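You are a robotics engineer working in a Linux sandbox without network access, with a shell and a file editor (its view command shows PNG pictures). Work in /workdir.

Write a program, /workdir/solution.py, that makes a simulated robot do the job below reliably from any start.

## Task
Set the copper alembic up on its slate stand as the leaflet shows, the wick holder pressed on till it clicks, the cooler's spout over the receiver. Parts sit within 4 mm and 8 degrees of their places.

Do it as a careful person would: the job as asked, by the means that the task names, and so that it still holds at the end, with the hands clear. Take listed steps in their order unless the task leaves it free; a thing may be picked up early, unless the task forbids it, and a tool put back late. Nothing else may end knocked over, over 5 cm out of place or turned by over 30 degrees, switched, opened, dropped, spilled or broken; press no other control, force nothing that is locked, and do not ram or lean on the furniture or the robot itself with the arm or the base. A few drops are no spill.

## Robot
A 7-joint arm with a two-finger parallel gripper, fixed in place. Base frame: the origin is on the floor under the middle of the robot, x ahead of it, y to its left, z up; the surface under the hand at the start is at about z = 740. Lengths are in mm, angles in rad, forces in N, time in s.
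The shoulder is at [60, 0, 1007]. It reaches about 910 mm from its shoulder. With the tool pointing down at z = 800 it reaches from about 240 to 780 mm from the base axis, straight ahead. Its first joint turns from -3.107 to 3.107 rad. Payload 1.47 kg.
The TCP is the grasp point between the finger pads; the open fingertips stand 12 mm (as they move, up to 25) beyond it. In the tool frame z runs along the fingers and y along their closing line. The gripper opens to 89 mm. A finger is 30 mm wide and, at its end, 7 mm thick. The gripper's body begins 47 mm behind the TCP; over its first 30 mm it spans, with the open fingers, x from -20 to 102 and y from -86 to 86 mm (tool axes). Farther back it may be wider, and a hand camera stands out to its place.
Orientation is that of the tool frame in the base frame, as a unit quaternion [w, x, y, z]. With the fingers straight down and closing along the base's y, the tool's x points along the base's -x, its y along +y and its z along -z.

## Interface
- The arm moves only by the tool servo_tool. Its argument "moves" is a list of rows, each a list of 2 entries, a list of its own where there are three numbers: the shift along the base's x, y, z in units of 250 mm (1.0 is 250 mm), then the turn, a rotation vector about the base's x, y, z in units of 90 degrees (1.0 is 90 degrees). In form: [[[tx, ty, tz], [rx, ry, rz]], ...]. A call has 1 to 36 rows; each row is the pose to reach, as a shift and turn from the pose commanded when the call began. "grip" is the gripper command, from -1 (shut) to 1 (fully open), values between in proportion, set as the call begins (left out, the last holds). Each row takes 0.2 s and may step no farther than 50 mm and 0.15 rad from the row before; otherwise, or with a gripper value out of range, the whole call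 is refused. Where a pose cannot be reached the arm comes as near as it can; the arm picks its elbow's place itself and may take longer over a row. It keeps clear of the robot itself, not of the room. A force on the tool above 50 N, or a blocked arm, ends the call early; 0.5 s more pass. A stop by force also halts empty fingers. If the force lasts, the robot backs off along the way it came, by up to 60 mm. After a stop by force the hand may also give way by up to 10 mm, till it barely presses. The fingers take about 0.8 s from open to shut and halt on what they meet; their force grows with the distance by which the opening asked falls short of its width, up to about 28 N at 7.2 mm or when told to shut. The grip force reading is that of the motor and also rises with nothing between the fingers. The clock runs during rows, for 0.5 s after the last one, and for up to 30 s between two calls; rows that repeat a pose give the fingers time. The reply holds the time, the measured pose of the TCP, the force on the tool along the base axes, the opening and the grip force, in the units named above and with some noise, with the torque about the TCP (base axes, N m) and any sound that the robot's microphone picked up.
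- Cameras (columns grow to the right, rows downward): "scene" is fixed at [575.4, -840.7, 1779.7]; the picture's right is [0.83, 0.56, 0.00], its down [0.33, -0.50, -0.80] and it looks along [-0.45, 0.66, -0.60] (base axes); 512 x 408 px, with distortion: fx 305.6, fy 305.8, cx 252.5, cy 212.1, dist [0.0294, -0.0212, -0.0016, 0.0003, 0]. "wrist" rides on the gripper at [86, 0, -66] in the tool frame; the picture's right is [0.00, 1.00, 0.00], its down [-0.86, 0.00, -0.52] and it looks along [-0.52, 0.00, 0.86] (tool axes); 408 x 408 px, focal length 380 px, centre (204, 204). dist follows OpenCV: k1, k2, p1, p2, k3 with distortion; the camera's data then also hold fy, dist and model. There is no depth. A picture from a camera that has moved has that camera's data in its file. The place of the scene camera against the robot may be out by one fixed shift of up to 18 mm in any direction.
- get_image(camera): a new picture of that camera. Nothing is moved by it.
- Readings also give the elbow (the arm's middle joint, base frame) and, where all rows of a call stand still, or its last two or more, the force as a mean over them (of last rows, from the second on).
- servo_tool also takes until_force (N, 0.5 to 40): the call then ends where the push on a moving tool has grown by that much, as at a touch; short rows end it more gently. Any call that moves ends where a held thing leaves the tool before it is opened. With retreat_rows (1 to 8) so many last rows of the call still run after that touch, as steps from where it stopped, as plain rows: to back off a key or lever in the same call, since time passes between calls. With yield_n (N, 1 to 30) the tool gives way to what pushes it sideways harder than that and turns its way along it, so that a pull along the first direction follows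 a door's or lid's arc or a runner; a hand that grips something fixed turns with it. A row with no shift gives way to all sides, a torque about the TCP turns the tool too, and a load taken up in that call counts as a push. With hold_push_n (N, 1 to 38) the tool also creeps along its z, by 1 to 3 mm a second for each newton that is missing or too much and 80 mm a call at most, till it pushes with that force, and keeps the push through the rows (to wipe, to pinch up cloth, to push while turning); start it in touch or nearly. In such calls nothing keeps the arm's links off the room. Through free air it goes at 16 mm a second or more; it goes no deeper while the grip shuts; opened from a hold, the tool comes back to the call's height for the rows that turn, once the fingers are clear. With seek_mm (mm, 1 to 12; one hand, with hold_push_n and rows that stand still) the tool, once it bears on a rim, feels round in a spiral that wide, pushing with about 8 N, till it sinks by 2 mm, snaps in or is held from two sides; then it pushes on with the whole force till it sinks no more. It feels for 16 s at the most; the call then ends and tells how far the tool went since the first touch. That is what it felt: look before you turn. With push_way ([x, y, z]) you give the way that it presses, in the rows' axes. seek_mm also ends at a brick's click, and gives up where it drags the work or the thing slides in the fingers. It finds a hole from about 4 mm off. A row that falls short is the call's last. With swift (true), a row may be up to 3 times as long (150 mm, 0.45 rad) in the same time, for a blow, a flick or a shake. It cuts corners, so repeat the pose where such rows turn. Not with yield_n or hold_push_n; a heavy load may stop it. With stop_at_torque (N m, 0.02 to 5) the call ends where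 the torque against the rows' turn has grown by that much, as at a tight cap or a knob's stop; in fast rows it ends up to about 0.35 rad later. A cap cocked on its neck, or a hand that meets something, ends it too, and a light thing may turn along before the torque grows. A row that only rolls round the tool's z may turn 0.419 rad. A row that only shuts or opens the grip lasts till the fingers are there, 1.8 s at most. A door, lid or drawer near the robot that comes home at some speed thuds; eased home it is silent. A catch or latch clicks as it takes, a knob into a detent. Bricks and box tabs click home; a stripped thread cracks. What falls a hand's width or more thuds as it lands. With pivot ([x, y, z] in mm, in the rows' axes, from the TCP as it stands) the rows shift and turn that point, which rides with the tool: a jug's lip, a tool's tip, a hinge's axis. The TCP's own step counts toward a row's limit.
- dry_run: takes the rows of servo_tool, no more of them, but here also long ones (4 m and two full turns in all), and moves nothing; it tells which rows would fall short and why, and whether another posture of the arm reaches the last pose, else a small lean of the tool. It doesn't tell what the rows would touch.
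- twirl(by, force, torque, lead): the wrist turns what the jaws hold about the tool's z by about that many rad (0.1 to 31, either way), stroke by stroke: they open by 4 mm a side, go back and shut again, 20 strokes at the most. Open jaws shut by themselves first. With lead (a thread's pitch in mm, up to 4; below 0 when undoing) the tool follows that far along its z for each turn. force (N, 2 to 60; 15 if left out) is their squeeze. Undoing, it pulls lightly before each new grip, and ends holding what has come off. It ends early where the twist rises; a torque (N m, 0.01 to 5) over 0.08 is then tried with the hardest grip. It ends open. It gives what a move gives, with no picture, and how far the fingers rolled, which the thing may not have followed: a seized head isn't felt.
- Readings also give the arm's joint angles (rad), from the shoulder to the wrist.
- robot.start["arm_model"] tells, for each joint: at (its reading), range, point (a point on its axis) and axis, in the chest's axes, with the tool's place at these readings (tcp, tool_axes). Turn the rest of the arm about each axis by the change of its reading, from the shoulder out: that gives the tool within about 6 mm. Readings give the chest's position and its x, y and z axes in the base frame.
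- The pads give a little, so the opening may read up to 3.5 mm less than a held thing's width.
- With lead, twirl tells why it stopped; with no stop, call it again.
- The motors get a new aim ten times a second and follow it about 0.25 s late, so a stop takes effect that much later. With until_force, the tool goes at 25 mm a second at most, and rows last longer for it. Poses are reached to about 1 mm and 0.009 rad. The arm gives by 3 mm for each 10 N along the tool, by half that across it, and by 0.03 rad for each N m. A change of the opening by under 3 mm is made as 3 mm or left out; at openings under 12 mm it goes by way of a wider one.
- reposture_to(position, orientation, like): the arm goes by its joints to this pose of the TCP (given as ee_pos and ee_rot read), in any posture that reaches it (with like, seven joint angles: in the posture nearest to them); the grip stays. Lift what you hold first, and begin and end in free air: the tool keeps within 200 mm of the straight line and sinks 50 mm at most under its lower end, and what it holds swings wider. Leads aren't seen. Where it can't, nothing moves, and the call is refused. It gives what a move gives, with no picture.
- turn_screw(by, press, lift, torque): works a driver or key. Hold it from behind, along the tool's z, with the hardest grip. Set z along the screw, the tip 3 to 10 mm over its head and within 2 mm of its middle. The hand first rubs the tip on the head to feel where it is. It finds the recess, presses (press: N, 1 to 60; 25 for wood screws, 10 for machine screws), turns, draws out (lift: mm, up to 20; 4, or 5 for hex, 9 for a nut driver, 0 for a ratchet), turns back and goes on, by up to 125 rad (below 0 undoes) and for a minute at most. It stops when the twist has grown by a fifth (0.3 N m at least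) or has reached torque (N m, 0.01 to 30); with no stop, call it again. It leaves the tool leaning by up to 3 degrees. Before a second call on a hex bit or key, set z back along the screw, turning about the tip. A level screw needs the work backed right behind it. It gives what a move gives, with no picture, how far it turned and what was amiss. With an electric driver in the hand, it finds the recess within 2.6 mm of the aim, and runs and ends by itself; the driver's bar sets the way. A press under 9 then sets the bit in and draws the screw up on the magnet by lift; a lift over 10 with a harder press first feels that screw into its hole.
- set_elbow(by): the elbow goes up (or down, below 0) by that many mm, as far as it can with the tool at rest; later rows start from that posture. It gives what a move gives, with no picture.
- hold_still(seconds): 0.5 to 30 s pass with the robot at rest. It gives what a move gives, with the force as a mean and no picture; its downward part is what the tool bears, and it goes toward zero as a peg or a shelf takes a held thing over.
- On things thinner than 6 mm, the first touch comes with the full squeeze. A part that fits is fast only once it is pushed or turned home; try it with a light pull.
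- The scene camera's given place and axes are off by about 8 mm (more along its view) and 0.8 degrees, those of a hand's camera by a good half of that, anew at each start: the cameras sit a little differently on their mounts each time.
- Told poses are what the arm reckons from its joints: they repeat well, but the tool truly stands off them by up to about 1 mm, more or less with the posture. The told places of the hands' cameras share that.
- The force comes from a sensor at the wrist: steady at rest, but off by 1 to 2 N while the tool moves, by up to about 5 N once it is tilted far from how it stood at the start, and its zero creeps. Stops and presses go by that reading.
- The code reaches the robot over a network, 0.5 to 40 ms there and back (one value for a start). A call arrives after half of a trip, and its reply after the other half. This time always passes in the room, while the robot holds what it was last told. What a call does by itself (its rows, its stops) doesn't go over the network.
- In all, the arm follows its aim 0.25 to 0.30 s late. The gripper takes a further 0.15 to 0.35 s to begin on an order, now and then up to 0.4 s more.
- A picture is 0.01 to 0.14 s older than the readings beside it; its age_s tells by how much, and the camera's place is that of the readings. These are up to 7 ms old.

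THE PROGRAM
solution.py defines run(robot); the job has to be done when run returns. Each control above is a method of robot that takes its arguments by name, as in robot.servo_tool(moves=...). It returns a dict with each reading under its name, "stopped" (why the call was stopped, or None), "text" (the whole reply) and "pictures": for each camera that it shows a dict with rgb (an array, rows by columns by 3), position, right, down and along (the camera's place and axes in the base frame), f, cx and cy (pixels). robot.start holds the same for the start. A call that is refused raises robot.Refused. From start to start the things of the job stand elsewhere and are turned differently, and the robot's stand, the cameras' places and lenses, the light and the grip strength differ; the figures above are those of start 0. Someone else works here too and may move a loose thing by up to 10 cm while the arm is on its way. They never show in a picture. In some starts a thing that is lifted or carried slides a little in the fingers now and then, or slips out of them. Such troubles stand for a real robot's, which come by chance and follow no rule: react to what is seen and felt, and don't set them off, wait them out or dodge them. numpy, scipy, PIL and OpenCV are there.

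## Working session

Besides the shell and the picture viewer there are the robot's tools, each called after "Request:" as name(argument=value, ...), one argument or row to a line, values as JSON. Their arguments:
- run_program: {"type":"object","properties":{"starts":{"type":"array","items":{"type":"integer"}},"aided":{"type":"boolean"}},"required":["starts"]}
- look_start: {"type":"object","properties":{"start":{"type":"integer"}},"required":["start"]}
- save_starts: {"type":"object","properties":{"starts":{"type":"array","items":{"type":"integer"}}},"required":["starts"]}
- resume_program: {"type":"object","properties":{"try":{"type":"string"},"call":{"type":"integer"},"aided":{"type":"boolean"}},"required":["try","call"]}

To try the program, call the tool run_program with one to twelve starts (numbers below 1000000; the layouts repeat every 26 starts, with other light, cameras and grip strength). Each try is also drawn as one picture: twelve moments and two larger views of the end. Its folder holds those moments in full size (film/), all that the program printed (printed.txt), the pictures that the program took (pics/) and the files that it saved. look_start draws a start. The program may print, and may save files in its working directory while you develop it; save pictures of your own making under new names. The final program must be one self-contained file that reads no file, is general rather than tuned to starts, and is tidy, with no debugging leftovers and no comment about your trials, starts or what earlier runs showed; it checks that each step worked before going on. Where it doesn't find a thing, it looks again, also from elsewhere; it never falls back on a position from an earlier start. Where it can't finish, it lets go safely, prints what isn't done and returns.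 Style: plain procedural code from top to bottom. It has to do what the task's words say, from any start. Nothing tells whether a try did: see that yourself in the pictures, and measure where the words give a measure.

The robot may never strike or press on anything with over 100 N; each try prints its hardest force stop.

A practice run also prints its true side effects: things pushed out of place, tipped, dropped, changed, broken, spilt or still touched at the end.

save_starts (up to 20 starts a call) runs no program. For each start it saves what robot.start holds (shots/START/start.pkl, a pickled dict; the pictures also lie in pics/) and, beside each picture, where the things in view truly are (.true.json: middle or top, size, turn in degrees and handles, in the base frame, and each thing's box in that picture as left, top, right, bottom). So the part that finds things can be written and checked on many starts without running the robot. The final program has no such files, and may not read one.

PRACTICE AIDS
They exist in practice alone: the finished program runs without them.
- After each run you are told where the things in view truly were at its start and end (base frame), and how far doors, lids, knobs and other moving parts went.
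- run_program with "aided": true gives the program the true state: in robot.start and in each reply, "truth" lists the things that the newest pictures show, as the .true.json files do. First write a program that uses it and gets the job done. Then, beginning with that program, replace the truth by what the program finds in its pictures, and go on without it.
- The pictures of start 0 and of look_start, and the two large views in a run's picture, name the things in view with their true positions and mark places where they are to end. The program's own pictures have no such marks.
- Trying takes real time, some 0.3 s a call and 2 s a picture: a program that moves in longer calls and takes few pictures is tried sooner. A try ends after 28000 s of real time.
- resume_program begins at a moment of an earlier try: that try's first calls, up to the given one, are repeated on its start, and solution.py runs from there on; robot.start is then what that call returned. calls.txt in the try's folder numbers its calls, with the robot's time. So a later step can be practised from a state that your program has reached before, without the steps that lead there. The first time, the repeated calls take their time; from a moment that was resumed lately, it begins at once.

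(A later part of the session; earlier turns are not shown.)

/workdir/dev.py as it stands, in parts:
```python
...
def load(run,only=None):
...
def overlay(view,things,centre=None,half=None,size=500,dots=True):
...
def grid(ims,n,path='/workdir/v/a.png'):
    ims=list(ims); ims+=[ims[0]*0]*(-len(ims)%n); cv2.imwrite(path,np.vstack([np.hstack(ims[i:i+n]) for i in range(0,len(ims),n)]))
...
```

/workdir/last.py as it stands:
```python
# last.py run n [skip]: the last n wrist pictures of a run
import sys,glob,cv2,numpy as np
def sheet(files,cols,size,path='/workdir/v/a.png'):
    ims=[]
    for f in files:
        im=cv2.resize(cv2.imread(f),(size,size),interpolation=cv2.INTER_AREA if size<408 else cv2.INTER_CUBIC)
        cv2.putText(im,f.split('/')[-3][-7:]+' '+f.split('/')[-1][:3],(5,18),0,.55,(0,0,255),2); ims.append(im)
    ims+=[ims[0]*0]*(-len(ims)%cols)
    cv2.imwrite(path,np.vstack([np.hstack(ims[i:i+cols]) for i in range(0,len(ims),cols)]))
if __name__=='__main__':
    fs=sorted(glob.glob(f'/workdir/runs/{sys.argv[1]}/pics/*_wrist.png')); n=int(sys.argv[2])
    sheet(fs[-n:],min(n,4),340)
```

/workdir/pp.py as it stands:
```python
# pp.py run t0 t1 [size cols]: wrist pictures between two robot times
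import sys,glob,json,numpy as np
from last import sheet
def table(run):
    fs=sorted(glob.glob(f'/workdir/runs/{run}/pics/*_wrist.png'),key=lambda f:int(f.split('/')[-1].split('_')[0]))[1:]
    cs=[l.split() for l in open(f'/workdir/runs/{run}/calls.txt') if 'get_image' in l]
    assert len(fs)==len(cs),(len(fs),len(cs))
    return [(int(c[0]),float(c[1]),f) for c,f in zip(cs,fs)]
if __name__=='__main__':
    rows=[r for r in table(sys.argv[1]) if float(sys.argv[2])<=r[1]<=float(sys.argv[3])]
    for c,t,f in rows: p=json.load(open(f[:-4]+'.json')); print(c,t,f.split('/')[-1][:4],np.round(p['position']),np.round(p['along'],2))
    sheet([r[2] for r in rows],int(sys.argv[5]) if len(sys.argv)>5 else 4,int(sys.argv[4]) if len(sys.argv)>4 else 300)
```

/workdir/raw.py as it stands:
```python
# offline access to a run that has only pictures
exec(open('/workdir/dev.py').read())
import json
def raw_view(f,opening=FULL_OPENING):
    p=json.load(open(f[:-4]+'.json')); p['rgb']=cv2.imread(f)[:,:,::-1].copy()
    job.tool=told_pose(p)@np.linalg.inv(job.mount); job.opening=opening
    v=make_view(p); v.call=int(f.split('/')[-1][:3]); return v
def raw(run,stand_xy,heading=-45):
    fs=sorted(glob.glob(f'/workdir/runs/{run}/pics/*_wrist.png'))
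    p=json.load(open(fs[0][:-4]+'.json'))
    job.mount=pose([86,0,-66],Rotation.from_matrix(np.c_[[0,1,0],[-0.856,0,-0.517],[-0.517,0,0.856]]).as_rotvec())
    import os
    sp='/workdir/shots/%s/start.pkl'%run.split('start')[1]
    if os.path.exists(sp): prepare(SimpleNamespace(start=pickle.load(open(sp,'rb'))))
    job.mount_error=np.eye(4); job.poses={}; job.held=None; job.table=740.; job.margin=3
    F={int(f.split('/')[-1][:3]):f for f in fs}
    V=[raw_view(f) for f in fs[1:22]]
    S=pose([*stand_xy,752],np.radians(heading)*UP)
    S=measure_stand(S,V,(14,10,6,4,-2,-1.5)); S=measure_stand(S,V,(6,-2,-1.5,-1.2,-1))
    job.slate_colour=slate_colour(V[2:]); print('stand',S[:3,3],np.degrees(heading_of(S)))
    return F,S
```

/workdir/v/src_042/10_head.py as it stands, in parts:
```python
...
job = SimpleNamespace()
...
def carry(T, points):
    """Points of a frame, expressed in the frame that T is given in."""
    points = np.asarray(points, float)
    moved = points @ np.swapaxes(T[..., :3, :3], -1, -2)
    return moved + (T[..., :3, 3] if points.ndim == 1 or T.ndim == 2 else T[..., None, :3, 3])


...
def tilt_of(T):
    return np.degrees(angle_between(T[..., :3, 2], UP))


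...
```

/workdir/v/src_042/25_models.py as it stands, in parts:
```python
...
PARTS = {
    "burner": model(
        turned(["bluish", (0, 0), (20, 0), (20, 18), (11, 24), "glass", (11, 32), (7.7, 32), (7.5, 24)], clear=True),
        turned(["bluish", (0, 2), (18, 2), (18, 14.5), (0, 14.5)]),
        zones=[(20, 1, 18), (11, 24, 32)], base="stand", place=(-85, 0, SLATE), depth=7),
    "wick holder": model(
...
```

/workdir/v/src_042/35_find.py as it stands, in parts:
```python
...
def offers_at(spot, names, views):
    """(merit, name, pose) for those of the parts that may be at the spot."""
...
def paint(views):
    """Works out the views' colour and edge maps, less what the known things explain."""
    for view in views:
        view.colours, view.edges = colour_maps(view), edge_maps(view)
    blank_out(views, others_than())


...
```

```bash
cd /workdir; sed -n 1330,1700p solution.py
```

```text
    for view in views:
        view.open = open_pixels(view)
    board = fit(BOARD, stand, views, [4, 4, 0, 0, 0, 0.015])[0]
    job.poses.update(stand=stand, board=board, posts=board)
    return stand


def find_leaflet(views):
    """Notes where the leaflet stands behind the board; tells whether it is seen."""
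    u, v, turn = combinations(np.arange(-300, 301, 15), np.arange(130, 341, 12), np.radians(np.arange(-28, 29, 4)))
    poses = (job.poses["board"] @ pose(np.c_[u, v, 0 * u - BOARD_THICKNESS], turn[:, None] * UP)
             @ pose(turn=[LEAFLET_SLOPE, 0, 0]))
    leaflet, contrast = find_slab(LEAFLET, poses, views, 1)
    if contrast > 0.4:
        job.poses["leaflet"] = leaflet
    return contrast > 0.4


def slate_colour(views):
    points = carry(job.poses["stand"], np.stack(combinations(np.arange(-130, 131, 10), [-45, 45], [SLATE]), 1))
    pixels = [project(view, points)[0] for view in views]
    return np.median(np.concatenate([sample(v.rgb, p)[sample(v.open, p) > 0] for v, p in zip(views, pixels)]), 0)


def measure_surroundings(stand, views):
    """From a first guess at the stand's pose: measures the stand and the camera, and finds the leaflet."""
    stand = measure_stand(stand, views, (14, 10, 6, 4, -2, -1.5))
    for along in (0, -150, 150):
        views += look_around(carry(stand, [along, 200, 30]), 560, [32], toward=heading_of(stand) - np.pi / 2)
        if find_leaflet(views):
            break
    job.table = TABLE_Z + 140
    close = look_around(carry(stand, [-60, 0, 30]), 230, [32, 21, 32])
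    close += look_around(carry(stand, [50, 0, 70]), 190, [32, 10, 44])
    stand = measure_stand(stand, views + close, (6, -2, -1.5, -1.2, -1))
    support = fit(STAND, stand, close, np.zeros(6), rounds=())[1]
    if support < 0.3:
        raise Trouble("what looked like the stand doesn't from close by")


def is_fastened(name):
    """Whether this is the wick holder and has clicked on, so that it goes where the burner goes."""
    return name == "wick holder" and job.clicked


def missing_parts():
    return [name for name in PARTS if name not in job.poses and not is_fastened(name)]


def may_be_in_place(name):
    """Whether a part is seen about where it belongs, or nowhere."""
    return name not in job.poses or np.linalg.norm((job.poses[name] - place_of(name))[:3, 3]) < 4


def survey():
    """Looks the whole table over: the stand, the leaflet, what is in its place already and the loose parts."""
    kept = ["stand", "board", "posts", "leaflet", *job.seated] if job.seated else []
    job.poses = {name: T for name, T in job.poses.items() if name in kept}
    job.table = TABLE_Z + (140 if job.seated else 230)
    stand = job.poses["stand"] if job.seated else sweep_for_stand()
    views = []
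    for along in (330, 110, -110, -330):
        views += look_around(carry(stand, [along, 15, 15]), 400, [32, 32, 32])
    if not job.seated:
        measure_surroundings(stand, views)
        stand = job.poses["stand"]
    check_seats()
    job.table, job.slate_colour = stand[2, 3] - BOARD_THICKNESS, slate_colour(views)
    find_parts(missing_parts(), views, stand[:3, 3], 700)
    due = next((name for name in PARTS if name not in job.seated), None)
    if due and may_be_in_place(due) and check_seat(due):
        job.seated.append(due)
    corners = [(-400, 200, 10), (400, 200, 10), (-200, -130, 10), (200, -130, 10), (-450, -50, 10), (450, -50, 10)]
    middles = [(-20, 0, 200), (0, 170, 10), (0, -100, 10)]
    for point in carry(stand, middles + corners if due == "pipe" else corners + middles):
        if missing_parts():
            find_parts(missing_parts(), look_around(point, 360, [44, 32, 44]), point, 260)
    # While the pipe isn't seen, the arm keeps clear of its posts and will look for it there first.
    job.poses.setdefault("pipe", job.poses["posts"] @ PIPE_ON_BOARD)


def search_near(name):
    """Looks for a part round about where it was."""
    middle = carry(job.poses[name], PARTS[name].middle)
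    find_parts([name], look_around(middle, 340, [32, 44, 32]), middle, 200)


def locate(name):
    """Looks closely at a loose part, and round about if it isn't where it was. Notes its pose and
    returns the views."""
    thing = PARTS[name]
    for _ in range(3):
        if name not in job.poses:
            break
        known = job.poses[name]
        middle = carry(known, thing.middle)
        views = look_around(middle, 150 + thing.size, [32, 44, 21] if tilt_of(known) > 1 else [32, 32], name)
        if name == "pipe":
            # Views along the pipe don't tell how far off it is; this one looks across it, past the alembic.
            views += look_around(middle, 320, [32], toward=toward_robot(middle))
        del job.poses[name]
        paint(views)
        offers = pipe_offers(views) if name == "pipe" else offers_at(middle, [name], views)
        offers = [offer(name, known, views)] + [found for found in offers if has_room(name, found[2])]
        merit, _, T = max(offers, key=lambda found: found[0])
        if merit > LIKELY:
            job.poses[name] = with_spout_trued(T, views)[0] if name == "cooler" else T
            return views
        job.poses[name] = known
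        search_near(name)
    raise Trouble(f"the {name} isn't to be found")


def place_of(name):
    """The pose that a part is to have, on its base as that was last seen."""
    thing, stand = PARTS[name], job.poses["stand"]
    if name == "pipe":
        short, long = job.poses["dome"][:3, 3], job.poses["coil"][:3, 3]
        middle = (short + long) / 2 * [1, 1, 0] + (long[2] + thing.place[2]) * UP
        return pose(middle, np.arctan2(*(long - short)[1::-1]) * UP)
    return pose(job.poses[thing.base][:3, 3], heading_of(stand) * UP) @ pose(thing.place)


def fit_at(name, place, views):
    """A part's pose and edge support, fitted from its place and from poses raised and cocked there."""
    thing, others = PARTS[name], hiders(name)
    spread = np.array([2, 2, 3.5, 0.05, 0.05, 0.08 * (name in KEYED)])
    best = fit(thing, place, views, spread / 3, others, axes=place[:3, :3], rounds=(4, -2, -1.5, -1.2))
    leans = leaning(np.r_[0, 0, [min(6 / thing.size, 0.35)] * 6], np.arange(8) * np.pi / 3)
    raised = min(thing.depth, 12) * np.r_[0, 1, [0.6] * 6]
    for start in place @ pose(raised[:, None] * UP, leans):
        found = fit(thing, start, views, spread, others, axes=place[:3, :3])
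        if found[1] > best[1] + 0.015:
            best = found
    return best


def check_seat(name):
    """Looks closely and tells whether a part sits well in its place; notes its pose if it is thereabouts."""
    thing, place = PARTS[name], place_of(name)
    aim, slants = (thing.middle, [32, 44, 32]) if name == "pipe" else (1.6 * thing.middle, [32, 44])
    views = look_around(carry(place, aim), 150 + thing.size, slants, name)
    job.poses.pop(name, None)
    T, support = fit_at(name, place, views)
    off = carry(np.linalg.inv(place), T[:3, 3])
    askew = np.degrees(angle_between(T[:3, 0], place[:3, 0])) if name == "pipe" else 0
    if support < (0.35 if name == "wick holder" and not job.clicked else 0.27):
        return False
    if np.hypot(*off[:2]) > 4 or abs(off[2]) > 2.5 or tilt_of(T) > 5 or askew > 5:
        if not is_fastened(name):
            job.poses[name] = T
        return False
    level = pose(T[:3, 3] * [1, 1, 0] + place[2, 3] * UP, heading_of(T) * UP)
    job.poses[name] = fit(thing, level, views, [1, 1, 0.2, 0.003, 0.003, 0.02], hiders(name), rounds=(-1.5, -1))[0]
    return True


def check_seats():
    """Checks again, from the top down, the parts that were in their places. One that bears a well seated part,
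    or is shut in by it, can't have left its own place."""
    for name in reversed(PARTS):
        above = [other for other in PARTS if PARTS[other].base == name] + ["pipe"] * (name == "dome")
        if name in job.seated and not {*above} & {*job.seated} and COVERS.get(name) not in job.poses:
            if not check_seat(name):
                job.seated.remove(name)


# ---------------------------------------------------------------- planning grips

def zone_holds(thing, radius, low, high):
    """Tool poses, in the part's frame, that put the pads on a zone; with what each costs."""
    slants, levels = np.radians(np.arange(0, 136, 11.25)), np.linspace(low + 1.5, high - 1.5, 8)
    slant, level, across, deep = combinations(slants, levels, [0, -5, 5, -10, 10], [0, 3, 6, 10, 15])
    tip = fingertip(2 * radius)
    tools = (pose(level[:, None] * UP, (np.pi + slant)[:, None] * [0, 1, 0])
             @ pose(np.c_[across, 0 * deep, deep - tip]))
    heights = np.linspace(low, high, 60)
    x, _, z = np.moveaxis(carry(np.linalg.inv(tools), heights[:, None] * UP), -1, 0)
    on_pads = (np.abs(x) < 14.5) & (z < tip - 0.3) & (z > tip - 27)
    contact = on_pads.mean(1) * (high - low)
    centre = (on_pads * heights).sum(1) / np.maximum(on_pads.sum(1), 1)
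    beyond = tip - (on_pads * z).sum(1) / np.maximum(on_pads.sum(1), 1)
    cost = (1.2 * np.maximum(1 - contact / 18, 0) + 0.02 * np.abs(across) + 0.15 * np.maximum(6 - beyond, 0)
            + 0.008 * np.abs(centre - thing.middle[2]) * np.sin(slant))
    room = hand_room(tools @ pose(0.5 * UP), 2 * radius + 2.4, [(thing, pose())], False)
    cost[(contact < 5.3) | (room < 0.7)] = np.inf
    best = cost.reshape(13, 8, 25).argmin(1)
    chosen = (np.arange(13)[:, None] * 200 + best * 25 + np.arange(25)).ravel()
    chosen = chosen[np.isfinite(cost[chosen])]
    return np.r_[tools[chosen], tools[chosen] @ spins(2)[1]], np.tile(cost[chosen], 2)


def pipe_holds():
    """Tool poses, in the pipe's frame, all round its straight stretches; with what each costs. The best is
    from above, near its middle, with the camera toward the long leg. In the shallowest ones, for a pipe
    that lies flat, the pads' corners reach no farther than the tube does."""
    frames = np.r_[PIPE_SLANT @ pose(np.array([[20], [41], [62], [83]]) * UP), [PIPE_LEG @ pose(16 * UP)]]
    frame, roll, slant, deep, side = combinations(range(5), range(24), np.radians(np.arange(-45, 46, 15)), [0, 7, 12],
                                                  [0, 1])
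    cost = 0.3 * np.abs(frame - 1) + 0.1 * (12 - deep)
    deep = np.where(deep, deep, (4.2 - 15 * np.abs(np.sin(slant))) / np.cos(slant))
    tools = (frames[frame] @ spins(24)[roll] @ pose(turn=(np.pi / 2 + slant)[:, None] * [0, 1, 0])
             @ pose((deep - fingertip(2 * PIPE_RADIUS))[:, None] * UP) @ spins(2)[side])
    downward = tools[:, 2, 2] < 0.02
    return tools[downward], (cost + 1.5 * (tools[:, 0, 0] < -0.1))[downward]


@functools.cache
def holds_of(name):
    """The ways to hold a part: the tool's pose in the part's frame, the width between the pads, how much wider
    the fingers stand while they come and go, and a cost."""
    thing, holds = PARTS[name], []
    zones = [(zone[0], *zone_holds(thing, *zone)) for zone in thing.zones]
    for radius, tools, costs in zones or [(PIPE_RADIUS, *pipe_holds())]:
        for gape, extra in ((17, 0), (9, 0.5)):
            room = np.min([hand_room(tools @ pose(-back * UP), 2 * radius + gape, [(thing, pose())], False)
                           for back in (0, 14, 30, STANDOFF)], 0)
            holds += [SimpleNamespace(tool=tool, width=2 * radius, gape=gape, cost=cost + extra)
                      for tool, cost in zip(tools[room > 1], costs[room > 1])]
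    return holds


def lean_cost(tools):
    return (angle_between(tools[..., :3, 2], -UP) / 0.75) ** 2


def tight_cost(room):
    """What it costs to come so near to things; plans keep a margin that a loaded hand may use up."""
    return np.where(room > (0.1 if job.held else 1.0), 1.2 * np.maximum(1 - room / 8, 0) ** 2, np.inf)


def least_costs(tools, opening, obstacles):
    """For each row of tool poses, about the least that one of them can cost."""
    cost = lean_cost(tools)
    cost[cost > 5] = np.inf
    kept = np.isfinite(cost)
    cost[kept] += tight_cost(hand_room(tools[kept], opening, obstacles, roughly=True))
    return cost.min(1)


def stance_costs(tools, hold, obstacles, rise):
    """For tool poses at which a part is taken or set down: a cost, endless where the hand has no room or the
    arm doesn't reach on the way to and from it; and the joint angles."""
    cost, joints = np.full(len(tools), np.inf), np.zeros((len(tools), 7))
    opened = np.stack([tools @ pose(-back * UP) for back in (0, 14, 30, STANDOFF)])
    raised = np.stack([shifted(tools, share * rise * UP) for share in (0, 0.3, 0.6, 1)])
    kept = np.flatnonzero((lean_cost(tools) < 5) & clear_of_robot(tools))
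    room, wide = np.full(len(tools), np.inf), hold.width + hold.gape
    for poses, opening in ((opened[:1], wide), (raised, hold.width), (opened[1:], wide)):
        room[kept] = np.minimum(room[kept], hand_room(poses[:, kept], opening, obstacles).min(0))
        kept = kept[np.isfinite(tight_cost(room[kept]))]
    if len(kept) == 0:
        return cost, joints
    q, reached = solve_arm(tools[kept])
    for ends in (opened[-1], raised[-1]):
        reached &= solve_arm(ends[kept], q)[1]
    reached &= arm_room(q, obstacles) > 0
    awkward = (np.maximum(0.95 - q[:, 3], 0) + 2 * np.maximum(0.45 - np.abs(q[:, 5]), 0)
               + np.maximum(np.abs(q[:, 6]) - 2.4, 0) + 0.1 * np.abs(q[:, 4]) + 0.02 * np.abs(q[:, 6]))
    total = lean_cost(tools[kept]) + tight_cost(room[kept]) + awkward
    cost[kept], joints[kept] = np.where(reached, total, np.inf), q
    return cost, joints


def turns_of(name):
    """The turns about its axis in which a part may be taken."""
    return spins(1 if name == "pipe" else 24)


def rise_for(name):
    """How far above its place a part is well clear of its socket and of what it shuts in."""
    return SHUTS_IN.get(name, PARTS[name].depth) + HOVER


def lift_for(name):
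    """How far a part is lifted when it is taken: out of its socket, if it may be in one."""
    raised = job.poses[name][2, 3] > job.poses["stand"][2, 3] + SLATE - 4
    return max(45, raised * rise_for(name))


def obstacles_near(point, *left_out):
    return [(thing, T) for thing, T in others_than(*left_out)
            if np.linalg.norm(carry(T, thing.middle) - point) < thing.size + 520]


def plan_grip(name, place, steepest=180):
    """The cheapest way to take a part from where it is so that it can be set at the place, if one is given,
    with the hand at most so many degrees off the part's axis. Returns the hold, turned as it is to be taken,
    with the joint angles and the whole cost; or None."""
    T, turns = job.poses[name], turns_of(name)
    if name not in KEYED:
        T = T @ pose(turn=np.arctan2(T[2, 1], T[2, 0]) * UP)
    here = obstacles_near(T[:3, 3], name)
    there = [] if place is None else obstacles_near(place[:3, 3], name)
    ranked = []
    for width, gape in {(hold.width, hold.gape) for hold in holds_of(name)}:
        holds = [h for h in holds_of(name) if (h.width, h.gape) == (width, gape) and 180 - tilt_of(h.tool) <= steepest]
        tools = np.reshape([hold.tool for hold in holds], (-1, 1, 4, 4))
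        least = least_costs(T @ turns @ tools, width + gape, here)
        if place is not None:
            least += 1.3 * least_costs(place @ turns[::3] @ tools, width, there)
        ranked += [(bound + hold.cost, hold) for bound, hold in zip(least, holds)]
    best, tried = None, []
    for least, hold in sorted(ranked, key=lambda pair: pair[0]):
        if least > (best.cost - 0.2 if best else 12):
            break
        tried.append((hold.width, hold.gape, *hold.tool[:3, 0].round(2)))
        if tried.count(tried[-1]) > (3 if best else 10):
            continue
        tools = T @ turns @ hold.tool
        cost, q = stance_costs(tools, hold, here, lift_for(name))
        cost += hold.cost + 2 * np.abs(tools[:, 2, 1])
        if place is not None and np.isfinite(cost).any():
            setting = 1.3 * stance_costs(place @ turns @ hold.tool, hold, there, rise_for(name))[0]
            cost += setting if name in KEYED else setting.min()
        i = cost.argmin()
        if cost[i] < (best.cost if best else np.inf):
            best = SimpleNamespace(tool=np.linalg.inv(job.poses[name]) @ tools[i], width=hold.width, gape=hold.gape,
                                   q=q[i], cost=cost[i])
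    return best


def choose_grip(name, is_next):
    """A hold for the part, and whether it serves to set it in its place, which only the next part needs.
    Where the hand would have to lean far there, the part is rather stood up on a free spot first."""
    hold = is_next and plan_grip(name, place_of(name), 50)
    if hold:
        return hold, True
    for spot in free_spots(name)[:2] if tilt_of(job.poses[name]) > 5 and name != "pipe" else ():
        hold = plan_grip(name, pose(spot))
        if hold:
            return hold, False
    hold = is_next and plan_grip(name, place_of(name), 92)
    return (hold, True) if hold else (plan_grip(name, None), False)


def free_spots(name):
    """A few roomy and well reached places on the flat of the board or the table, the best first."""
    size = PARTS[name].size
    u, v = combinations(np.arange(-420, 421, 20), np.arange(-110, 191, 20))
    spots = carry(job.poses["board"], np.c_[u, v, 0 * u])
    spots[:, 2] = ground_under(spots)
    around = ground_under(spots[:, None] + carry(spins(10), [size + 8, 0, 0]))
    things = others_than(name, "board")
    room = np.min([distance_to(spots + height * UP, things, False) for height in (10, 50, 100)], 0) - size
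    reach = np.linalg.norm((spots - job.shoulder)[:, :2], axis=1)
    merit = (np.minimum(room, 90) - 0.25 * np.maximum(np.abs(reach - 540) - 60, 0)
             - 0.15 * np.maximum(MAST[0] + 350 - spots[:, 0], 0))
    merit[(np.ptp(around, axis=1) > 1) | (room < 15)] = -np.inf
    chosen = []
    while len(chosen) < 4 and np.isfinite(merit.max()):
        chosen.append(spots[merit.argmax()])
        merit[np.linalg.norm(spots - chosen[-1], axis=1) < 90] = -np.inf
    return chosen


# ---------------------------------------------------------------- taking and setting

def could_be_held(T, tool):
    """Whether the part in the hand can have got to the pose: still between the pads, and not upward."""
    tip = fingertip(job.grip_width)
    pads = np.stack(combinations(np.linspace(-15, 15, 7), [job.grip_width / 2], np.linspace(tip - 27, tip, 7)), 1)
    pinched = (tip - 8) * UP
    slide = carry(np.linalg.inv(tool) @ T @ np.linalg.inv(job.first_hold), pinched) - pinched
    rise = min(slide @ tool[2, :3], slide @ job.first_up)
    return rise < 2 and distance_to(carry(tool, pads), [(PARTS[job.held], T)], False).min() < 2.5


def measure_hold(view):
    """Brings the held part's pose in the hand up to date from a view. Between the pads it can only
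    have slid, most likely downward, and swung about the closing line."""
```

```bash
cd /workdir; sed -n 1700,2046p solution.py
```

```text
    have slid, most likely downward, and swung about the closing line."""
    thing, start = PARTS[job.held], view.tool @ job.in_hand
    closing = view.tool[:3, 1]
    level = unit(np.cross(closing, -UP))
    down = np.cross(level, closing)
    options = dict(axes=np.c_[level, closing, down],
                   about=carry(np.linalg.inv(job.in_hand), (fingertip(job.grip_width) - 8) * UP))
    twist = 0.03 if job.held == "cooler" else 0.005
    aside = 0.3 + np.linalg.norm(job.last_up - view.tool[2, :3]) / 2
    T, support = fit(thing, start, [view], [0.4, 0.6, 0.4, 0.005, 0.005, twist], rounds=(4, -2, -1.5, -1.2), **options)
    searches = [(drop, 2, 0.02, 12) for drop in range(3, 44, 4)] + [(drop, 4, 0.07, 24) for drop in range(0, 44, 8)]
    needed = support + 0.03
    for drop, slide, swing, pixels in searches + [(0, 7, 0.25, 40)]:
        slid, better = fit(thing, shifted(start, drop * down), [view], [aside * slide, 0.6, slide, 0.01, swing, twist],
                           rounds=(pixels, pixels // 2, 5, -2, -1.5, -1.2), **options)
        if better > needed + swing / 16 and could_be_held(slid, view.tool):
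            T, support, needed = slid, better, better
    job.in_hand, job.last_up = np.linalg.inv(view.tool) @ T, view.tool[2, :3]


def still_there(name, views):
    """Measures a loose part once more, with the hand before it; tells whether it is where it was seen."""
    thing, T, view = PARTS[name], job.poses[name], take_view()
    lean = 0.03 if tilt_of(T) > 0.5 else 0
    spread = np.array([1.5, 1.5, 1, lean, lean, 0.02 * (name in KEYED)])
    T = fit(thing, T, views + [view], spread, hiders(name), axes=T[:3, :3], rounds=(-2, -1.5, -1))[0]
    support = fit(thing, T, [view], spread / 2, hiders(name), axes=T[:3, :3], rounds=(-2, -1.5))[1]
    elsewhere = fit(thing, T, [view], [8, 8, 0, 0, 0, 0], hiders(name), rounds=(36, 14, 5, -2, -1.5))[1]
    job.poses[name] = T
    return support > max(0.17, elsewhere - 0.06)


def way_out(lift):
    """Tool poses that lift the held part clear: straight up or, from under something, partly sideways."""
    dots = carry(job.tool @ job.in_hand, PARTS[job.held].dots)
    obstacles = [other for other in others_than() if distance_to(dots, [other], False).min() > -2]
    in_socket = len(obstacles) < len(job.poses)
    height, length, heading = combinations([lift] if in_socket else [lift, 25, 10], [0, 20, 40, 70],
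                                           np.arange(12) * np.pi / 6)
    rise, aside = height[:, None] * UP, length[:, None] * np.c_[np.cos(heading), np.sin(heading), 0 * heading]
    lifting = [share * rise for share in (0.05, 0.12, 0.25, 0.4, 0.55, 0.7, 0.85, 1)]
    sidestep = [rise + share * aside for share in (0.2, 0.4, 0.6, 0.8, 1)]
    onward = [rise + aside + up * UP for up in range(15, 150, 15)]
    ways = pose(np.stack(lifting + sidestep + onward, 1)) @ job.aim
    if load_room(ways[0, 2:], obstacles).min() > 5:
        return ways[0, :len(lifting)]
    room = load_room(ways.reshape(-1, 4, 4), obstacles).reshape(len(ways), -1)
    lacking = np.maximum(np.minimum(1 + 0.7 * np.arange(room.shape[1]), 9) - room, 0)
    best = ((lacking ** 2).sum(1) + 0.1 * length + 0.1 * (lift - height)).argmin()
    return ways[best, :len(lifting + sidestep)]


def reach_for(name, hold):
    """Brings the opened hand before a part; tells whether it got there."""
    standoff = job.poses[name] @ hold.tool @ pose(-STANDOFF * UP)
    if not travel(standoff, solve_arm(standoff[None], hold.q)[0][0]):
        return False
    set_opening(hold.width + hold.gape)
    return True


def grip(name, hold):
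    """Moves in on a part and shuts the fingers; tells whether they hold it. If not, the hand draws back."""
    tool = job.poses[name] @ hold.tool
    glide(tool @ pose(-35 * UP), 10, until_force=6)
    glide(tool, 4, until_force=6)
    if off_by(tool) < 3:
        set_opening(hold.width - 12)
        if hold.width - 5 < job.opening < hold.width + 3:
            job.held, job.hold, job.rested = name, hold, job.poses.pop(name)
            job.grip_width, job.in_hand = job.opening, np.linalg.inv(job.tool) @ job.rested
            job.in_hand[1, 3] = np.linalg.inv(hold.tool)[1, 3]
            job.first_hold, job.first_up, job.last_up = job.in_hand, job.tool[2, :3], job.tool[2, :3]
            return True
        set_opening(hold.width + hold.gape)
    glide(job.aim @ pose(-STANDOFF * UP), 12)
    return False


def take(name, hold, views):
    """Grips a loose part as planned and lifts it; tells whether it is in the hand."""
    if not reach_for(name, hold):
        return False
    if not still_there(name, views):
        search_near(name)
        return False
    lift = lift_for(name)
    if not grip(name, hold):
        return False
    servo(way_out(lift))
    return True


def tool_for(place):
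    """The tool pose, turned no more than need be, that puts the held part at the place."""
    if job.held not in KEYED:
        now = job.tool @ job.in_hand
        axis = np.cross(now[:3, 2], place[:3, 2])
        place = pose(place[:3, 3], unit(axis) * angle_between(now[:3, 2], place[:3, 2])) @ shifted(now, -now[:3, 3])
    return place @ np.linalg.inv(job.in_hand)


def lower_to(tool, depth):
    """Lowers the hand gently until it bears, and lets the rim guide the part in over the given depth.
    Returns by how much the tool is then above the given pose."""
    job.tare = job.force
    glide(shifted(tool, (depth + 5) * UP), 8, until_force=4)
    goal = shifted(tool, (job.aim - job.tool)[:3] @ job.in_hand[:, 3] * [0.5, 0.5, 0] - 7 * UP)
    glide(shifted(goal, (job.aim[2, 3] - goal[2, 3]) * UP))
    glide(goal, 1.5, until_force=3.5)
    short = job.tool[2, 3] - tool[2, 3]
    while 1 < short < depth + 3 and depth:
        bear_down(5, yield_n=1)
        sunk, short = short + tool[2, 3] - job.tool[2, 3], job.tool[2, 3] - tool[2, 3]
        if sunk < 0.7:
            break
    return short


def let_go():
    ease_off()
    name, job.held = job.held, None
    job.poses[name] = job.tool @ job.in_hand
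    set_opening(job.hold.width + job.hold.gape)
    servo(np.stack([job.aim @ pose(-back * UP) for back in (3, 7, 12, 20, 30, 42, STANDOFF)]))


def press_till_click(pushes):
    """Pushes the wick holder down with each force in turn, until the click is heard or the hand sinks too far
    without one. Turning to and fro meanwhile, as far as there is room, keeps it from binding in the neck."""
    start, neck = job.tool, job.poses["burner"][:3, 3]
    twists = pose(neck, 0.14 * np.sin(np.arange(16) * np.pi / 8)[:, None] * UP) @ pose(-neck)
    room = hand_room(shifted(twists @ start, -6 * UP), job.opening, others_than("burner", "wick holder"))
    for push in pushes:
        if job.clicked or job.tool[2, 3] < start[2, 3] - 8:
            break
        bear_down(push, twists[room > min(room[0], 0) - 0.01] @ job.aim, yield_n=max(0.1 * push, 1.6))


def press_with_fingertips():
    """Presses the wick holder home by its collar, a fingertip on each side of the wick."""
    holder, straddle = place_of("wick holder"), SimpleNamespace(width=10, gape=0)
    tools = holder @ spins(24) @ pose((16 + fingertip(straddle.width)) * UP, [0, np.pi, 0])
    cost, q = stance_costs(tools, straddle, others_than("wick holder"), 35)
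    best = (cost + 0.03 * np.abs(q - job.q).sum(1)).argmin()
    above = shifted(tools[best], 35 * UP)
    if np.isfinite(cost[best]) and travel(above, solve_arm(above[None], q[best])[0][0]):
        set_opening(straddle.width)
        job.tare = job.force
        glide(shifted(tools[best], -5 * UP), 2, until_force=3.5)
        if -2.5 < job.tool[2, 3] - tools[best][2, 3] < 9:
            press_till_click((10, 16, 22, 28, 33, 38, 38))
        ease_off()
        glide(above, 8)


def seen_place(name, view):
    """The held part's place as the view shows its base."""
    place, base = place_of(name), PARTS[name].base
    others = hiders(base) + [(PARTS[name], view.tool @ job.in_hand)]
    spread = [0.8, 0.8, 0.1, 0, 0, 0.002]
    T, support = fit(THINGS[base], job.poses[base], [view], spread, others, rounds=(5, -2, -1.5, -1))
    if support < 0.15:
        return place
    return shifted(place, (T @ np.linalg.inv(job.poses[base]) @ place)[:3, 3] - place[:3, 3])


def hover_over(places, rise):
    """Carries the held part to so far above that one of the places which suits the hand best; tells whether
    there is one."""
    tools = places @ np.linalg.inv(job.in_hand)
    cost, q = stance_costs(tools, job.hold, others_than(), rise)
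    cost += 0.03 * np.abs(q - job.q).sum(1)
    for i in np.argsort(cost)[:min(3, np.isfinite(cost).sum())]:
        hover = shifted(tools[i], rise * UP)
        if travel(hover, solve_arm(hover[None], q[i])[0][0]):
            job.target = places[i]
            return True
    return False


def seat(name):
    """Carries the held part to its place and sets it in; tells whether it went all the way in."""
    thing, rise = PARTS[name], rise_for(name)
    measure_hold(take_view())
    if not hover_over(place_of(name) @ spins(1 if name in KEYED else 24), rise):
        return False
    for aside in np.r_[np.zeros((2, 3)), carry(spins(4), [2.2, 0, 0])]:
        view = take_view()
        measure_hold(view)
        tool = shifted(tool_for(seen_place(name, view)), aside)
        if hand_room(tool[None], job.hold.width, others_than())[0] < -0.5:
            return False
        glide(shifted(tool, rise * UP))
        short = lower_to(tool, thing.depth)
        if name == "wick holder" and short < thing.depth + 2.5:
            press_till_click((10, 15, 19, 22))
            return True
        if short < np.clip(0.35 * thing.depth, 2.5, 6):
            return True
        ease_off()
        glide(shifted(job.aim, (tool[2, 3] + rise - job.aim[2, 3]) * UP), 8)
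        job.aim = job.tool
    return False


def set_down():
    """Puts the held part on a free spot: upright if the hand can do that, else as it lay, with its top
    toward the robot; failing that, where it was taken from. The pipe always goes back where it was."""
    thing, lying = PARTS[job.held], job.rested
    spots = [] if job.held == "pipe" else free_spots(job.held)
    choices = [pose(spot) @ spins(24) for spot in spots]
    for spot in spots:
        inward = toward_robot(spot) - np.arctan2(lying[1, 2], lying[0, 2])
        turns = (inward + np.radians([0, 25, -25, 50, -50]))[:, None] * UP
        places = pose(spot, turns) @ shifted(lying, -carry(lying, thing.middle))
        choices.append(shifted(places, (spot[2] - carry(places[0], thing.dots)[:, 2].min()) * UP))
    for places in choices + [lying[None]]:
        if hover_over(places, 45):
            measure_hold(take_view())
            tool = tool_for(job.target)
            if lower_to(tool, 0) < 8:
                break
            glide(shifted(tool, 45 * UP), 10)
    else:
        job.tare = job.force
        glide(shifted(job.aim, (job.table - job.aim[2, 3]) * UP), 10, until_force=3.5)
    let_go()


def make_room(name, T, room):
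    """Moves away one loose part that leaves less than so much room round the named part at the pose;
    tells whether it did."""
    dots = carry(T, PARTS[name].dots)
    loose = [other for other in ROUND_PARTS if other in job.poses and other not in job.seated + [name]]
    gaps = [distance_to(dots, [(PARTS[other], job.poses[other])], False).min() for other in loose]
    for gap, other in sorted(zip(gaps, loose)):
        if gap > room:
            break
        views = locate(other)
        hold = choose_grip(other, False)[0]
        if hold and take(other, hold, views):
            set_down()
            return True
    return False


def mount(name):
    """Takes a part and sets it in its place, by way of a free spot where it has to be gripped anew."""
    job.margin = BODY_MARGIN
    if is_fastened(name):
        job.clicked = check_seat(name)
        if job.clicked:
            job.seated.append(name)
            return
    for _ in range(7):
        if make_room(name, place_of(name), 5):
            continue
        views = locate(name)
        hold, direct = choose_grip(name, True)
        if hold is None:
            if not make_room(name, job.poses[name], 70):
                job.margin = max(job.margin - 2, -1)
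            continue
        if not take(name, hold, views):
            continue
        if not direct:
            set_down()
            continue
        if not seat(name):
            raise Trouble(f"the {name} didn't go into its place")
        let_go()
        if name == "wick holder" and not job.clicked:
            press_with_fingertips()
        if check_seat(name):
            job.seated.append(name)
            return
    raise Trouble(f"the {name} can't be brought into its place")


def aim_spout():
    """Looks at the seated cooler's spout, and turns the cooler in its cradle till that points at the receiver."""
    centre, heading = job.poses["cooler"][:3, 3], heading_of(job.poses["stand"])
    aimed = pose(centre, heading * UP)
    for slants, allowed in (([21, 32], 3), ([32, 44], 3), ([10, 44], 5), ([21, 32], 6.5)):
        views = look_around(carry(aimed, SPOUT.dots.mean(0)), 170, slants, "receiver")
        job.poses["cooler"], seen = with_spout_trued(aimed, views)
        turn = turn_between(job.poses["cooler"], aimed)
        if seen and np.degrees(abs(turn[2])) < allowed:
            return
        hold = seen and plan_grip("cooler", None)
        if hold and reach_for("cooler", hold) and grip("cooler", hold):
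            glide(pose(centre, turn) @ shifted(job.aim, -centre), 2)
            job.tare = job.force
            let_go()
    raise Trouble("the cooler's spout can't be brought over the receiver")


def prepare(robot):
    start = robot.start
    job.robot, job.held, job.clicked, job.seated, job.poses = robot, None, False, [], {}
    job.margin = BODY_MARGIN
    take_readings(start)
    job.tare = job.force
    job.arm = SimpleNamespace(**{key: np.array(value, float) for key, value in start["arm_model"].items()})
    job.arm.axis = unit(job.arm.axis)
    job.chest = pose(start["chest position"])
    job.shoulder = carry(job.chest, job.arm.point[0])
    job.mount, job.mount_error = np.linalg.inv(job.tool) @ told_pose(start["pictures"]["wrist"]), np.eye(4)


def withdraw():
    """Puts down what the hand holds and takes the hand well above the table."""
    try:
        if job.held:
            set_down()
    except (Trouble, job.robot.Refused) as trouble:
        print(f"Trouble: {trouble}.")
    try:
        if "stand" in job.poses:
            look_around(carry(job.poses["stand"], [0, 0, 100]), 480, [21])
    except (Trouble, job.robot.Refused):
        glide(shifted(job.aim, 200 * UP), until_force=8)


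def run(robot):
    prepare(robot)
    most_seated, fruitless = 0, 0
    while fruitless < 7:
        try:
            survey()
            for name in PARTS:
                if name in job.seated:
                    continue
                if name in ("coil", "pipe"):
                    aim_spout()
                mount(name)
            check_seats()
        except Exception as trouble:
            print(f"Trouble: {trouble}.")
        withdraw()
        if len(job.seated) == len(PARTS):
            print("The alembic is set up.")
            return
        fruitless = 0 if len(job.seated) > most_seated else fruitless + 1
        most_seated = max(most_seated, len(job.seated))
    print("Not in place: " + ", ".join(name for name in PARTS if name not in job.seated) + ".")
```

```bash
cd /workdir; ls runs/043_start88; sed -n 60,125p runs/043_start88/calls.txt | cut -c1-220; cat runs/043_start88/printed.txt; cat dev.py
```

```text
calls.txt
film
film.png
pics
printed.txt
solution.py
60 111.3 s servo_tool
61 112.7 s reposture_to
62 114.3 s servo_tool
63 114.3 s get_image
64 117.6 s reposture_to
65 117.6 s get_image
66 122.4 s reposture_to
67 123.9 s servo_tool
68 123.9 s get_image
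69 125.4 s servo_tool
70 127.8 s servo_tool
71 129.1 s servo_tool
72 130.9 s servo_tool
73 132.5 s servo_tool
74 134.0 s reposture_to
75 135.6 s servo_tool
76 135.6 s get_image
77 138.9 s reposture_to
78 138.9 s get_image
79 143.5 s reposture_to
80 145.1 s servo_tool
81 145.1 s get_image
82 146.5 s servo_tool
83 148.9 s servo_tool
84 150.2 s servo_tool
85 152.0 s servo_tool
86 153.6 s servo_tool
87 155.2 s reposture_to
88 157.0 s servo_tool
89 157.0 s get_image
90 160.3 s reposture_to
91 160.3 s get_image
92 165.0 s reposture_to
93 166.6 s servo_tool
94 166.6 s get_image
95 168.1 s servo_tool
96 170.4 s servo_tool
97 171.8 s servo_tool
98 173.1 s servo_tool
99 174.7 s servo_tool
100 176.2 s reposture_to
101 177.7 s servo_tool
102 177.7 s get_image
103 181.0 s reposture_to
104 181.0 s get_image
105 185.5 s reposture_to
106 187.1 s servo_tool
107 187.1 s get_image
108 188.5 s servo_tool
109 190.9 s servo_tool
110 192.1 s servo_tool
111 193.4 s servo_tool
112 195.0 s servo_tool
113 196.6 s reposture_to
114 198.2 s servo_tool
115 198.2 s get_image
116 201.5 s reposture_to
117 201.5 s get_image
118 206.8 s reposture_to
119 208.4 s servo_tool
120 208.4 s get_image
121 209.8 s servo_tool
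122 212.2 s servo_tool
123 213.6 s servo_tool
124 215.3 s servo_tool
125 216.9 s servo_tool
Trouble: the burner can't be brought into its place.
Trouble: the burner slipped out of the fingers.
The alembic is set up.
import pickle,glob,time,sys,re
def _src(pat): return ''.join(open(f).read() for f in sorted(glob.glob('/workdir/src/'+pat)))
exec(compile(_src('*.py'),'all','exec'))
def load(run,only=None):
    L=job.log=pickle.load(open(f'/workdir/runs/{run}/log.pkl','rb')); d=L[0][2]
    job.arm=SimpleNamespace(**{k:np.array(v,float) for k,v in d['arm_model'].items()}); job.arm.axis=unit(job.arm.axis)
    job.chest=pose(d['chest position']); job.shoulder=carry(job.chest,job.arm.point[0])
    job.held=None; job.margin=3; job.clicked=False; job.seated=[]; take_readings(d); job.mount_error=np.eye(4)
    job.mount=np.linalg.inv(job.tool)@told_pose(d['pictures']['wrist'])
    V=[];T={}
    for i,(n,k,r) in enumerate(L):
        if 'ee_pos' in r: take_readings(r)
        for t in r.get('truth',[]):
            if 'size' in t: T.setdefault(t['name'].split()[-1],t)
        if n=='get_image' and 'wrist' in r['pictures'] and (only is None or only(i)):
            job.mount_error=r.get('state',{}).get('mount_error',np.eye(4)); v=make_view(r['pictures']['wrist']); v.state=r.get('state'); v.name=r.get('name'); v.truth={t['name'].split()[-1]:t for t in r.get('truth',[])}; v.call=i; V.append(v)
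    return V,T
def remask(V):
    for v in V: v.open=open_pixels(v)
def overlay(view,things,centre=None,half=None,size=500,dots=True):
    if centre is None: u,s=np.array([203.5,203.5]),204
    else: u,z=project(view,np.array(centre,float)); s=half*view.f/z
    k=size/(2*s); M=np.array([[1/k,0,u[0]-s],[0,1/k,u[1]-s]])
    im=cv2.warpAffine((view.rgb[:,:,::-1]**0.75*255).astype('u1'),M,(size,size),flags=cv2.INTER_CUBIC|cv2.WARP_INVERSE_MAP)
    for m,T in things:
        e=edge_evidence(m,T,view,(),2,3000)
        for p in (e.pixels-u+s)*k: cv2.circle(im,(int(p[0]*8),int(p[1]*8)),8,(255,255,0),-1,cv2.LINE_AA,3)
    return im
def grid(ims,n,path='/workdir/v/a.png'):
    ims=list(ims); ims+=[ims[0]*0]*(-len(ims)%n); cv2.imwrite(path,np.vstack([np.hstack(ims[i:i+n]) for i in range(0,len(ims),n)]))
def mk(*pieces,middle=(0,0,0)): return SimpleNamespace(pieces=list(pieces),middle=np.array(middle,float))
np.set_printoptions(precision=2,suppress=True,linewidth=170)
def accumulate(views,T,rmax,z0,z1,step=0.25,n=72,sector=None):
    r,z=np.meshgrid(np.arange(0.5,rmax,step),np.arange(z1,z0,-step))
    a=np.arange(n)*2*np.pi/n
    if sector: a=np.linspace(*sector,n)
    tot=np.zeros(r.shape);cnt=np.zeros(r.shape)
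    for v in views:
        for t in a:
            P=carry(T,np.stack([r*np.cos(t),r*np.sin(t),z],-1).reshape(-1,3)); w=T[:3,:3]@[-np.sin(t),np.cos(t),0]
            p,_=project(v,P); p2,_=project(v,P+0.1*w); d=unit(p2-p).astype('f4')
            ok=sample(v.open,p)>0
            ax,dn=sample(v.across,p),sample(v.downward,p)
            c=np.linalg.norm(ax*d[:,1:]-dn*d[:,:1],axis=1); l=np.linalg.norm(ax*d[:,:1]+dn*d[:,1:],axis=1)
            s=np.maximum(c-1.0*l,0); s=s/(s+0.06)
            tot+=(s*ok).reshape(r.shape);cnt+=ok.reshape(r.shape)
    return tot/(cnt+1)
def show_acc(A,rmax,z0,z1,step=0.25,k=3,outline=None,g=1.5):
    im=cv2.resize((np.clip(A/A.max(),0,1)**g*255).astype('u1'),None,fx=k,fy=k,interpolation=cv2.INTER_CUBIC)
    im=cv2.applyColorMap(im,cv2.COLORMAP_INFERNO)
    X=lambda r:int(((r-0.5)/step+0.5)*k); Y=lambda z:int(((z1-z)/step+0.5)*k)
    o=im.copy()
    for r in range(5,int(rmax),5): cv2.line(o,(X(r),0),(X(r),5000),(255,255,255),1)
    for z in range(int(np.ceil(z0/5)*5),int(z1),5): cv2.line(o,(0,Y(z)),(5000,Y(z)),(255,255,255),1)
    im=cv2.addWeighted(im,.75,o,.25,0)
    for r in range(5,int(rmax),5): cv2.putText(im,str(r),(X(r)-8,12),0,.4,(255,255,255))
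    for z in range(int(np.ceil(z0/5)*5),int(z1),5): cv2.putText(im,str(z),(0,Y(z)+4),0,.4,(255,255,255))
    for ol in outline or []:
        cv2.polylines(im,[np.array([(X(r),Y(z)) for r,z in ol])],False,(255,255,0),1,cv2.LINE_AA)
    return im
def peaks(A,z1,step=0.25,n=8):
    m=(A==ndimage.maximum_filter(A,5)); i,j=np.nonzero(m); o=np.argsort(-A[i,j])[:n]
    return [(float(0.5+j[k]*step),float(z1-i[k]*step),round(float(A[i[k],j[k]]),2)) for k in o]
def hcat(ims,path='/workdir/v/a.png'):
    h=max(i.shape[0] for i in ims); cv2.imwrite(path,np.hstack([np.pad(i,((0,h-i.shape[0]),(0,4),(0,0))) for i in ims]))
def shape_gain(build,P,pts_local,gain_local):
    m=build(**P); cols=[]
    best=np.full(len(pts_local),1e9); info=np.zeros((len(pts_local),3))
    for k,s in enumerate(m.pieces):
        if s.kind=='turned':
            l=pts_local-s.at; rz=np.c_[np.hypot(l[:,0],l[:,1]),l[:,2]]
            for i in range(len(s.corners)-1):
                a,b=s.corners[i],s.corners[i+1]; t=np.clip((rz-a)@(b-a)/((b-a)@(b-a)),0,1); d=np.linalg.norm(rz-a-t[:,None]*(b-a),axis=1)
                u=d<best-1e-6; best[u]=d[u]; info[u]=np.c_[0*t+k,0*t+i,t][u]
        elif s.kind=='slab':
            d=np.sort(np.minimum(abs(pts_local-s.low),abs(pts_local-s.high)),1)[:,1]; u=d<best-1e-6; best[u]=d[u]; info[u]=[k,0,0]
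        else:
            D=np.linalg.norm(pts_local[:,None]-s.centres,axis=2); d=abs(D.min(1)-s.radius); u=d<best-1e-6; best[u]=d[u]; info[u]=np.c_[0*d+k,0*d,D.argmin(1)/(len(s.centres)-1)][u]
    for key in P:
        m2=build(**{**P,key:P[key]+0.01}); d=np.zeros_like(pts_local)
        for k,(s,s2) in enumerate(zip(m.pieces,m2.pieces)):
            u=info[:,0]==k; p=pts_local[u]
            if s.kind=='turned':
                i=info[u,1].astype(int); t=info[u,2:]; dc=s2.corners-s.corners; e=dc[i]*(1-t)+dc[i+1]*t
                d[u]=unit((p-s.at)*[1,1,0])*e[:,:1]+UP*e[:,1:]+(s2.at-s.at)
            elif s.kind=='slab':
                d[u]=(abs(p-s.low)<.01)*(s2.low-s.low)+(abs(p-s.high)<.01)*(s2.high-s.high)
            else:
                if len(s.centres)!=len(s2.centres): continue
                i=np.rint(info[u,2]*(len(s.centres)-1)).astype(int)
                d[u]=s2.centres[i]-s.centres[i]+unit(p-s.centres[i])*(s2.radius-s.radius)
        cols.append((d*gain_local).sum(1)/0.01)
    return np.stack(cols,1)
def fit_shape(build,P,sets,free_mount=False,pose_spread=(4,4,1e-3,1e-4,1e-4,.02),widths=(2,1.5,1.2,1,1,.8),pspread=1.0):
    """sets: list of [T,views,mount_error,(pose_spread)]"""
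    P=dict(P); P0=dict(P); n=len(P)
    for w in widths:
        m=build(**P); St=[];G=[]
        for j,S in enumerate(sets):
            T,views=S[:2]; job.mount_error=S[2]
            for v in views:
                e=edge_evidence(m,T,v,(),4,2000); c=camera_of(v)
                if len(e.points)==0: continue
                g=np.zeros((len(e.points),n+12*len(sets)))
                g[:,:n]=shape_gain(build,P,carry(np.linalg.inv(T),e.points),e.gain@T[:3,:3])
                g[:,n+12*j:n+12*j+6]=rigid_gain(e,T[:3,3])
                g[:,n+12*j+6:n+12*j+12]=-rigid_gain(e,c[:3,3])@np.kron(np.eye(2),c[:3,:3])
                St.append(e.strength);G.append(g)
        St=np.concatenate(St);G=np.concatenate(G)
        sp=np.r_[[pspread]*n,np.concatenate([np.r_[S[3] if len(S)>3 else pose_spread,([4]*3+[.008]*3) if free_mount else [1e-5]*6] for S in sets])]
        home=np.zeros(len(sp)); home[:n]=[P0[k]-P[k] for k in P]
        st=least_squares(St,G,sp,home,w)
        for k,key in enumerate(P): P[key]+=st[k]
        for j,S in enumerate(sets):
            s=st[n+12*j:n+12*j+12]; S[0]=nudged(S[0],s[:6],S[0][:3,3]); S[2]=S[2]@pose(s[6:9],s[9:])
    print('support',round(edge_support(St),3),{k:round(float(v),2) for k,v in P.items()})
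    return P
def setup(run):
    g=pickle.load(open('/workdir/v/gt.pkl','rb'))[run]
    V,T=load(run); job.mount_error=g['me']; remask(V); S=g['stand']; job.table=S[2,3]-12
    job.poses={'stand':S,'board':S,'posts':S,'pipe':g['pipe'],'leaflet':g['leaflet']}
    P=carry(S,np.stack(combinations(np.arange(-130,131,10),[-45,45],[SLATE]),1))
    job.slate_colour=np.median(np.concatenate([sample(v.rgb,project(v,P)[0])[sample(v.open,project(v,P)[0])>0] for v in V if v.name=='stand']),0)
    return V,T,g
def colour_view(v):
    c=np.maximum(colour_maps(v).astype('f4'),0)@np.array([[1,.3,0],[1,1,0],[1,0,1],[0,.4,1],[.5,.5,.5]],'f4')
    return SimpleNamespace(**{**v.__dict__,'rgb':c.clip(0,1)})
def note(*a): print(*[np.round(x,2) if isinstance(x,(np.ndarray,float,np.floating)) else x for x in a if not(isinstance(x,np.ndarray) and x.shape==(4,4))])
def restore(run,call):
    """job as it was just before the given call"""
    V,T=load(run,lambda i:call-12<=i<call); L=job.log
    job.held=None
    for n,k,r in L[:call]:
        if 'ee_pos' in r: take_readings(r)
    s=L[min(call,len(L)-1)][2].get('state') or L[call-1][2]['state']
    for k,v in s.items(): setattr(job,k,v)
    return V
```

Request:
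save_starts(
  starts=[88],
)

```text
shots/88: start.pkl, pics/000_scene.true.json, pics/000_wrist.true.json
```

```bash
cd /workdir; cat > t27.py <<'EOF'
exec(open('/workdir/raw.py').read())
from pp import table
F,S=raw('043_start88',(474,347))
tb=table('043_start88'); print([(c,f.split('/')[-1][:3]) for c,t,f in tb if 40<c<200])
V={c:raw_view(f) for c,t,f in tb if 40<c<200}
job.table=S[2,3]-12
ims=[]
for pair in ((50,52,55),(63,65,68),(76,78,81),(89,91,94),(102,104,107),(115,117,120)):
    if not all(c in V for c in pair): print('missing',pair); continue
    views=[V[c] for c in pair[:2]]; paint(views)
    offs=offers_at(np.array([344,291,768.]),['burner'],views)
    for m,n,T in offs: print(pair,round(m,2),T[:3,3],round(float(tilt_of(T)),1))
    m,n,T=max(offs,key=lambda o:o[0])
    print('  tool at standoff',V[pair[2]].tool[:3,3],V[pair[2]].tool[:3,2],V[pair[2]].tool[:3,1], 'grip at',carry(V[pair[2]].tool,[0,0,55]))
    ims+=[overlay(V[c],[(PARTS['burner'],T)],carry(T,[0,0,16]),50,330) for c in pair]
grid(ims[:12],3)
EOF
OMP_NUM_THREADS=1 python3 t27.py; python3 -c "
import json
for f in ('scene','wrist'):
    d=json.load(open(f'/workdir/shots/88/pics/000_{f}.true.json'))
    print(d if not isinstance(d,(list,dict)) else [x for x in (d if isinstance(d,list) else d.get('things',d)) if 'burner' in str(x) or 'receiver' in str(x)])
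"
```

```text
stand [472.12 347.29 751.55] -44.91060767683553
[(43, '053'), (47, '058'), (50, '062'), (52, '065'), (55, '069'), (63, '078'), (65, '081'), (68, '085'), (76, '094'), (78, '097'), (81, '100'), (89, '110'), (91, '112'), (94, '116'), (102, '125'), (104, '127'), (107, '131'), (115, '140'), (117, '142'), (120, '146'), (128, '155'), (130, '157'), (133, '160'), (141, '169'), (143, '172'), (145, '174'), (147, '176'), (149, '178'), (151, '180'), (153, '183'), (155, '185'), (158, '188'), (160, '190'), (162, '192'), (164, '195'), (166, '197'), (168, '199'), (170, '201'), (172, '203'), (175, '207'), (177, '209'), (179, '211'), (181, '213'), (183, '215'), (185, '218'), (188, '222'), (190, '224'), (193, '227')]
(50, 52, 55) 0.9 [342.87 291.06 752.05] 0.0
(50, 52, 55) 0.85 [342.8  290.98 752.08] 0.6
  tool at standoff [336.72 290.99 863.14] [ 0. -0. -1.] [ 0.07 -1.    0.  ] grip at [336.82 290.99 808.14]
(63, 65, 68) 0.87 [343.16 291.3  751.67] 0.0
  tool at standoff [337.75 291.45 862.44] [-0. -0. -1.] [ 0.04 -1.    0.  ] grip at [337.49 291.25 807.44]
(76, 78, 81) 0.87 [343.36 291.67 752.18] 0.0
  tool at standoff [338.05 291.33 861.33] [-0. -0. -1.] [ 0.16 -0.99  0.  ] grip at [337.8  291.12 806.33]
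(89, 91, 94) 0.88 [343.55 291.76 751.85] 0.0
  tool at standoff [338.3  292.26 862.05] [-0.01 -0.   -1.  ] [ 0.03 -1.    0.  ] grip at [338.02 292.04 807.06]
(102, 104, 107) 0.88 [343.72 292.59 751.92] 0.0
  tool at standoff [338.54 290.71 862.33] [-0. -0. -1.] [ 0.3  -0.95 -0.  ] grip at [338.33 290.69 807.33]
(115, 117, 120) 0.88 [344.11 292.99 752.3 ] 0.0
  tool at standoff [338.5  292.46 862.55] [-0. -0. -1.] [ 0.16 -0.99  0.  ] grip at [338.29 292.4  807.55]
[{'name': 'glass spirit burner', 'centre': [344.0, 291.0, 768.0], 'size': [40.0, 40.0, 32.0], 'yaw': 133.0, 'tilt': 0, 'foot_top_z': [752.0, 784.0], 'box': [372, 228, 380, 235]}, {'name': 'blue banded receiver', 'centre': [382.0, 246.0, 777.0], 'size': [36.0, 36.0, 50.0], 'yaw': -138.0, 'tilt': 0, 'foot_top_z': [752.0, 802.0], 'box': [378, 234, 388, 244]}]
[{'name': 'glass spirit burner', 'centre': [344.0, 291.0, 768.0], 'size': [40.0, 40.0, 32.0], 'yaw': 133.0, 'tilt': 0, 'foot_top_z': [752.0, 784.0], 'box': [109, 221, 146, 259]}, {'name': 'blue banded receiver', 'centre': [382.0, 246.0, 777.0], 'size': [36.0, 36.0, 50.0], 'yaw': -138.0, 'tilt': 0, 'foot_top_z': [752.0, 802.0], 'box': [69, 248, 111, 300]}]
```

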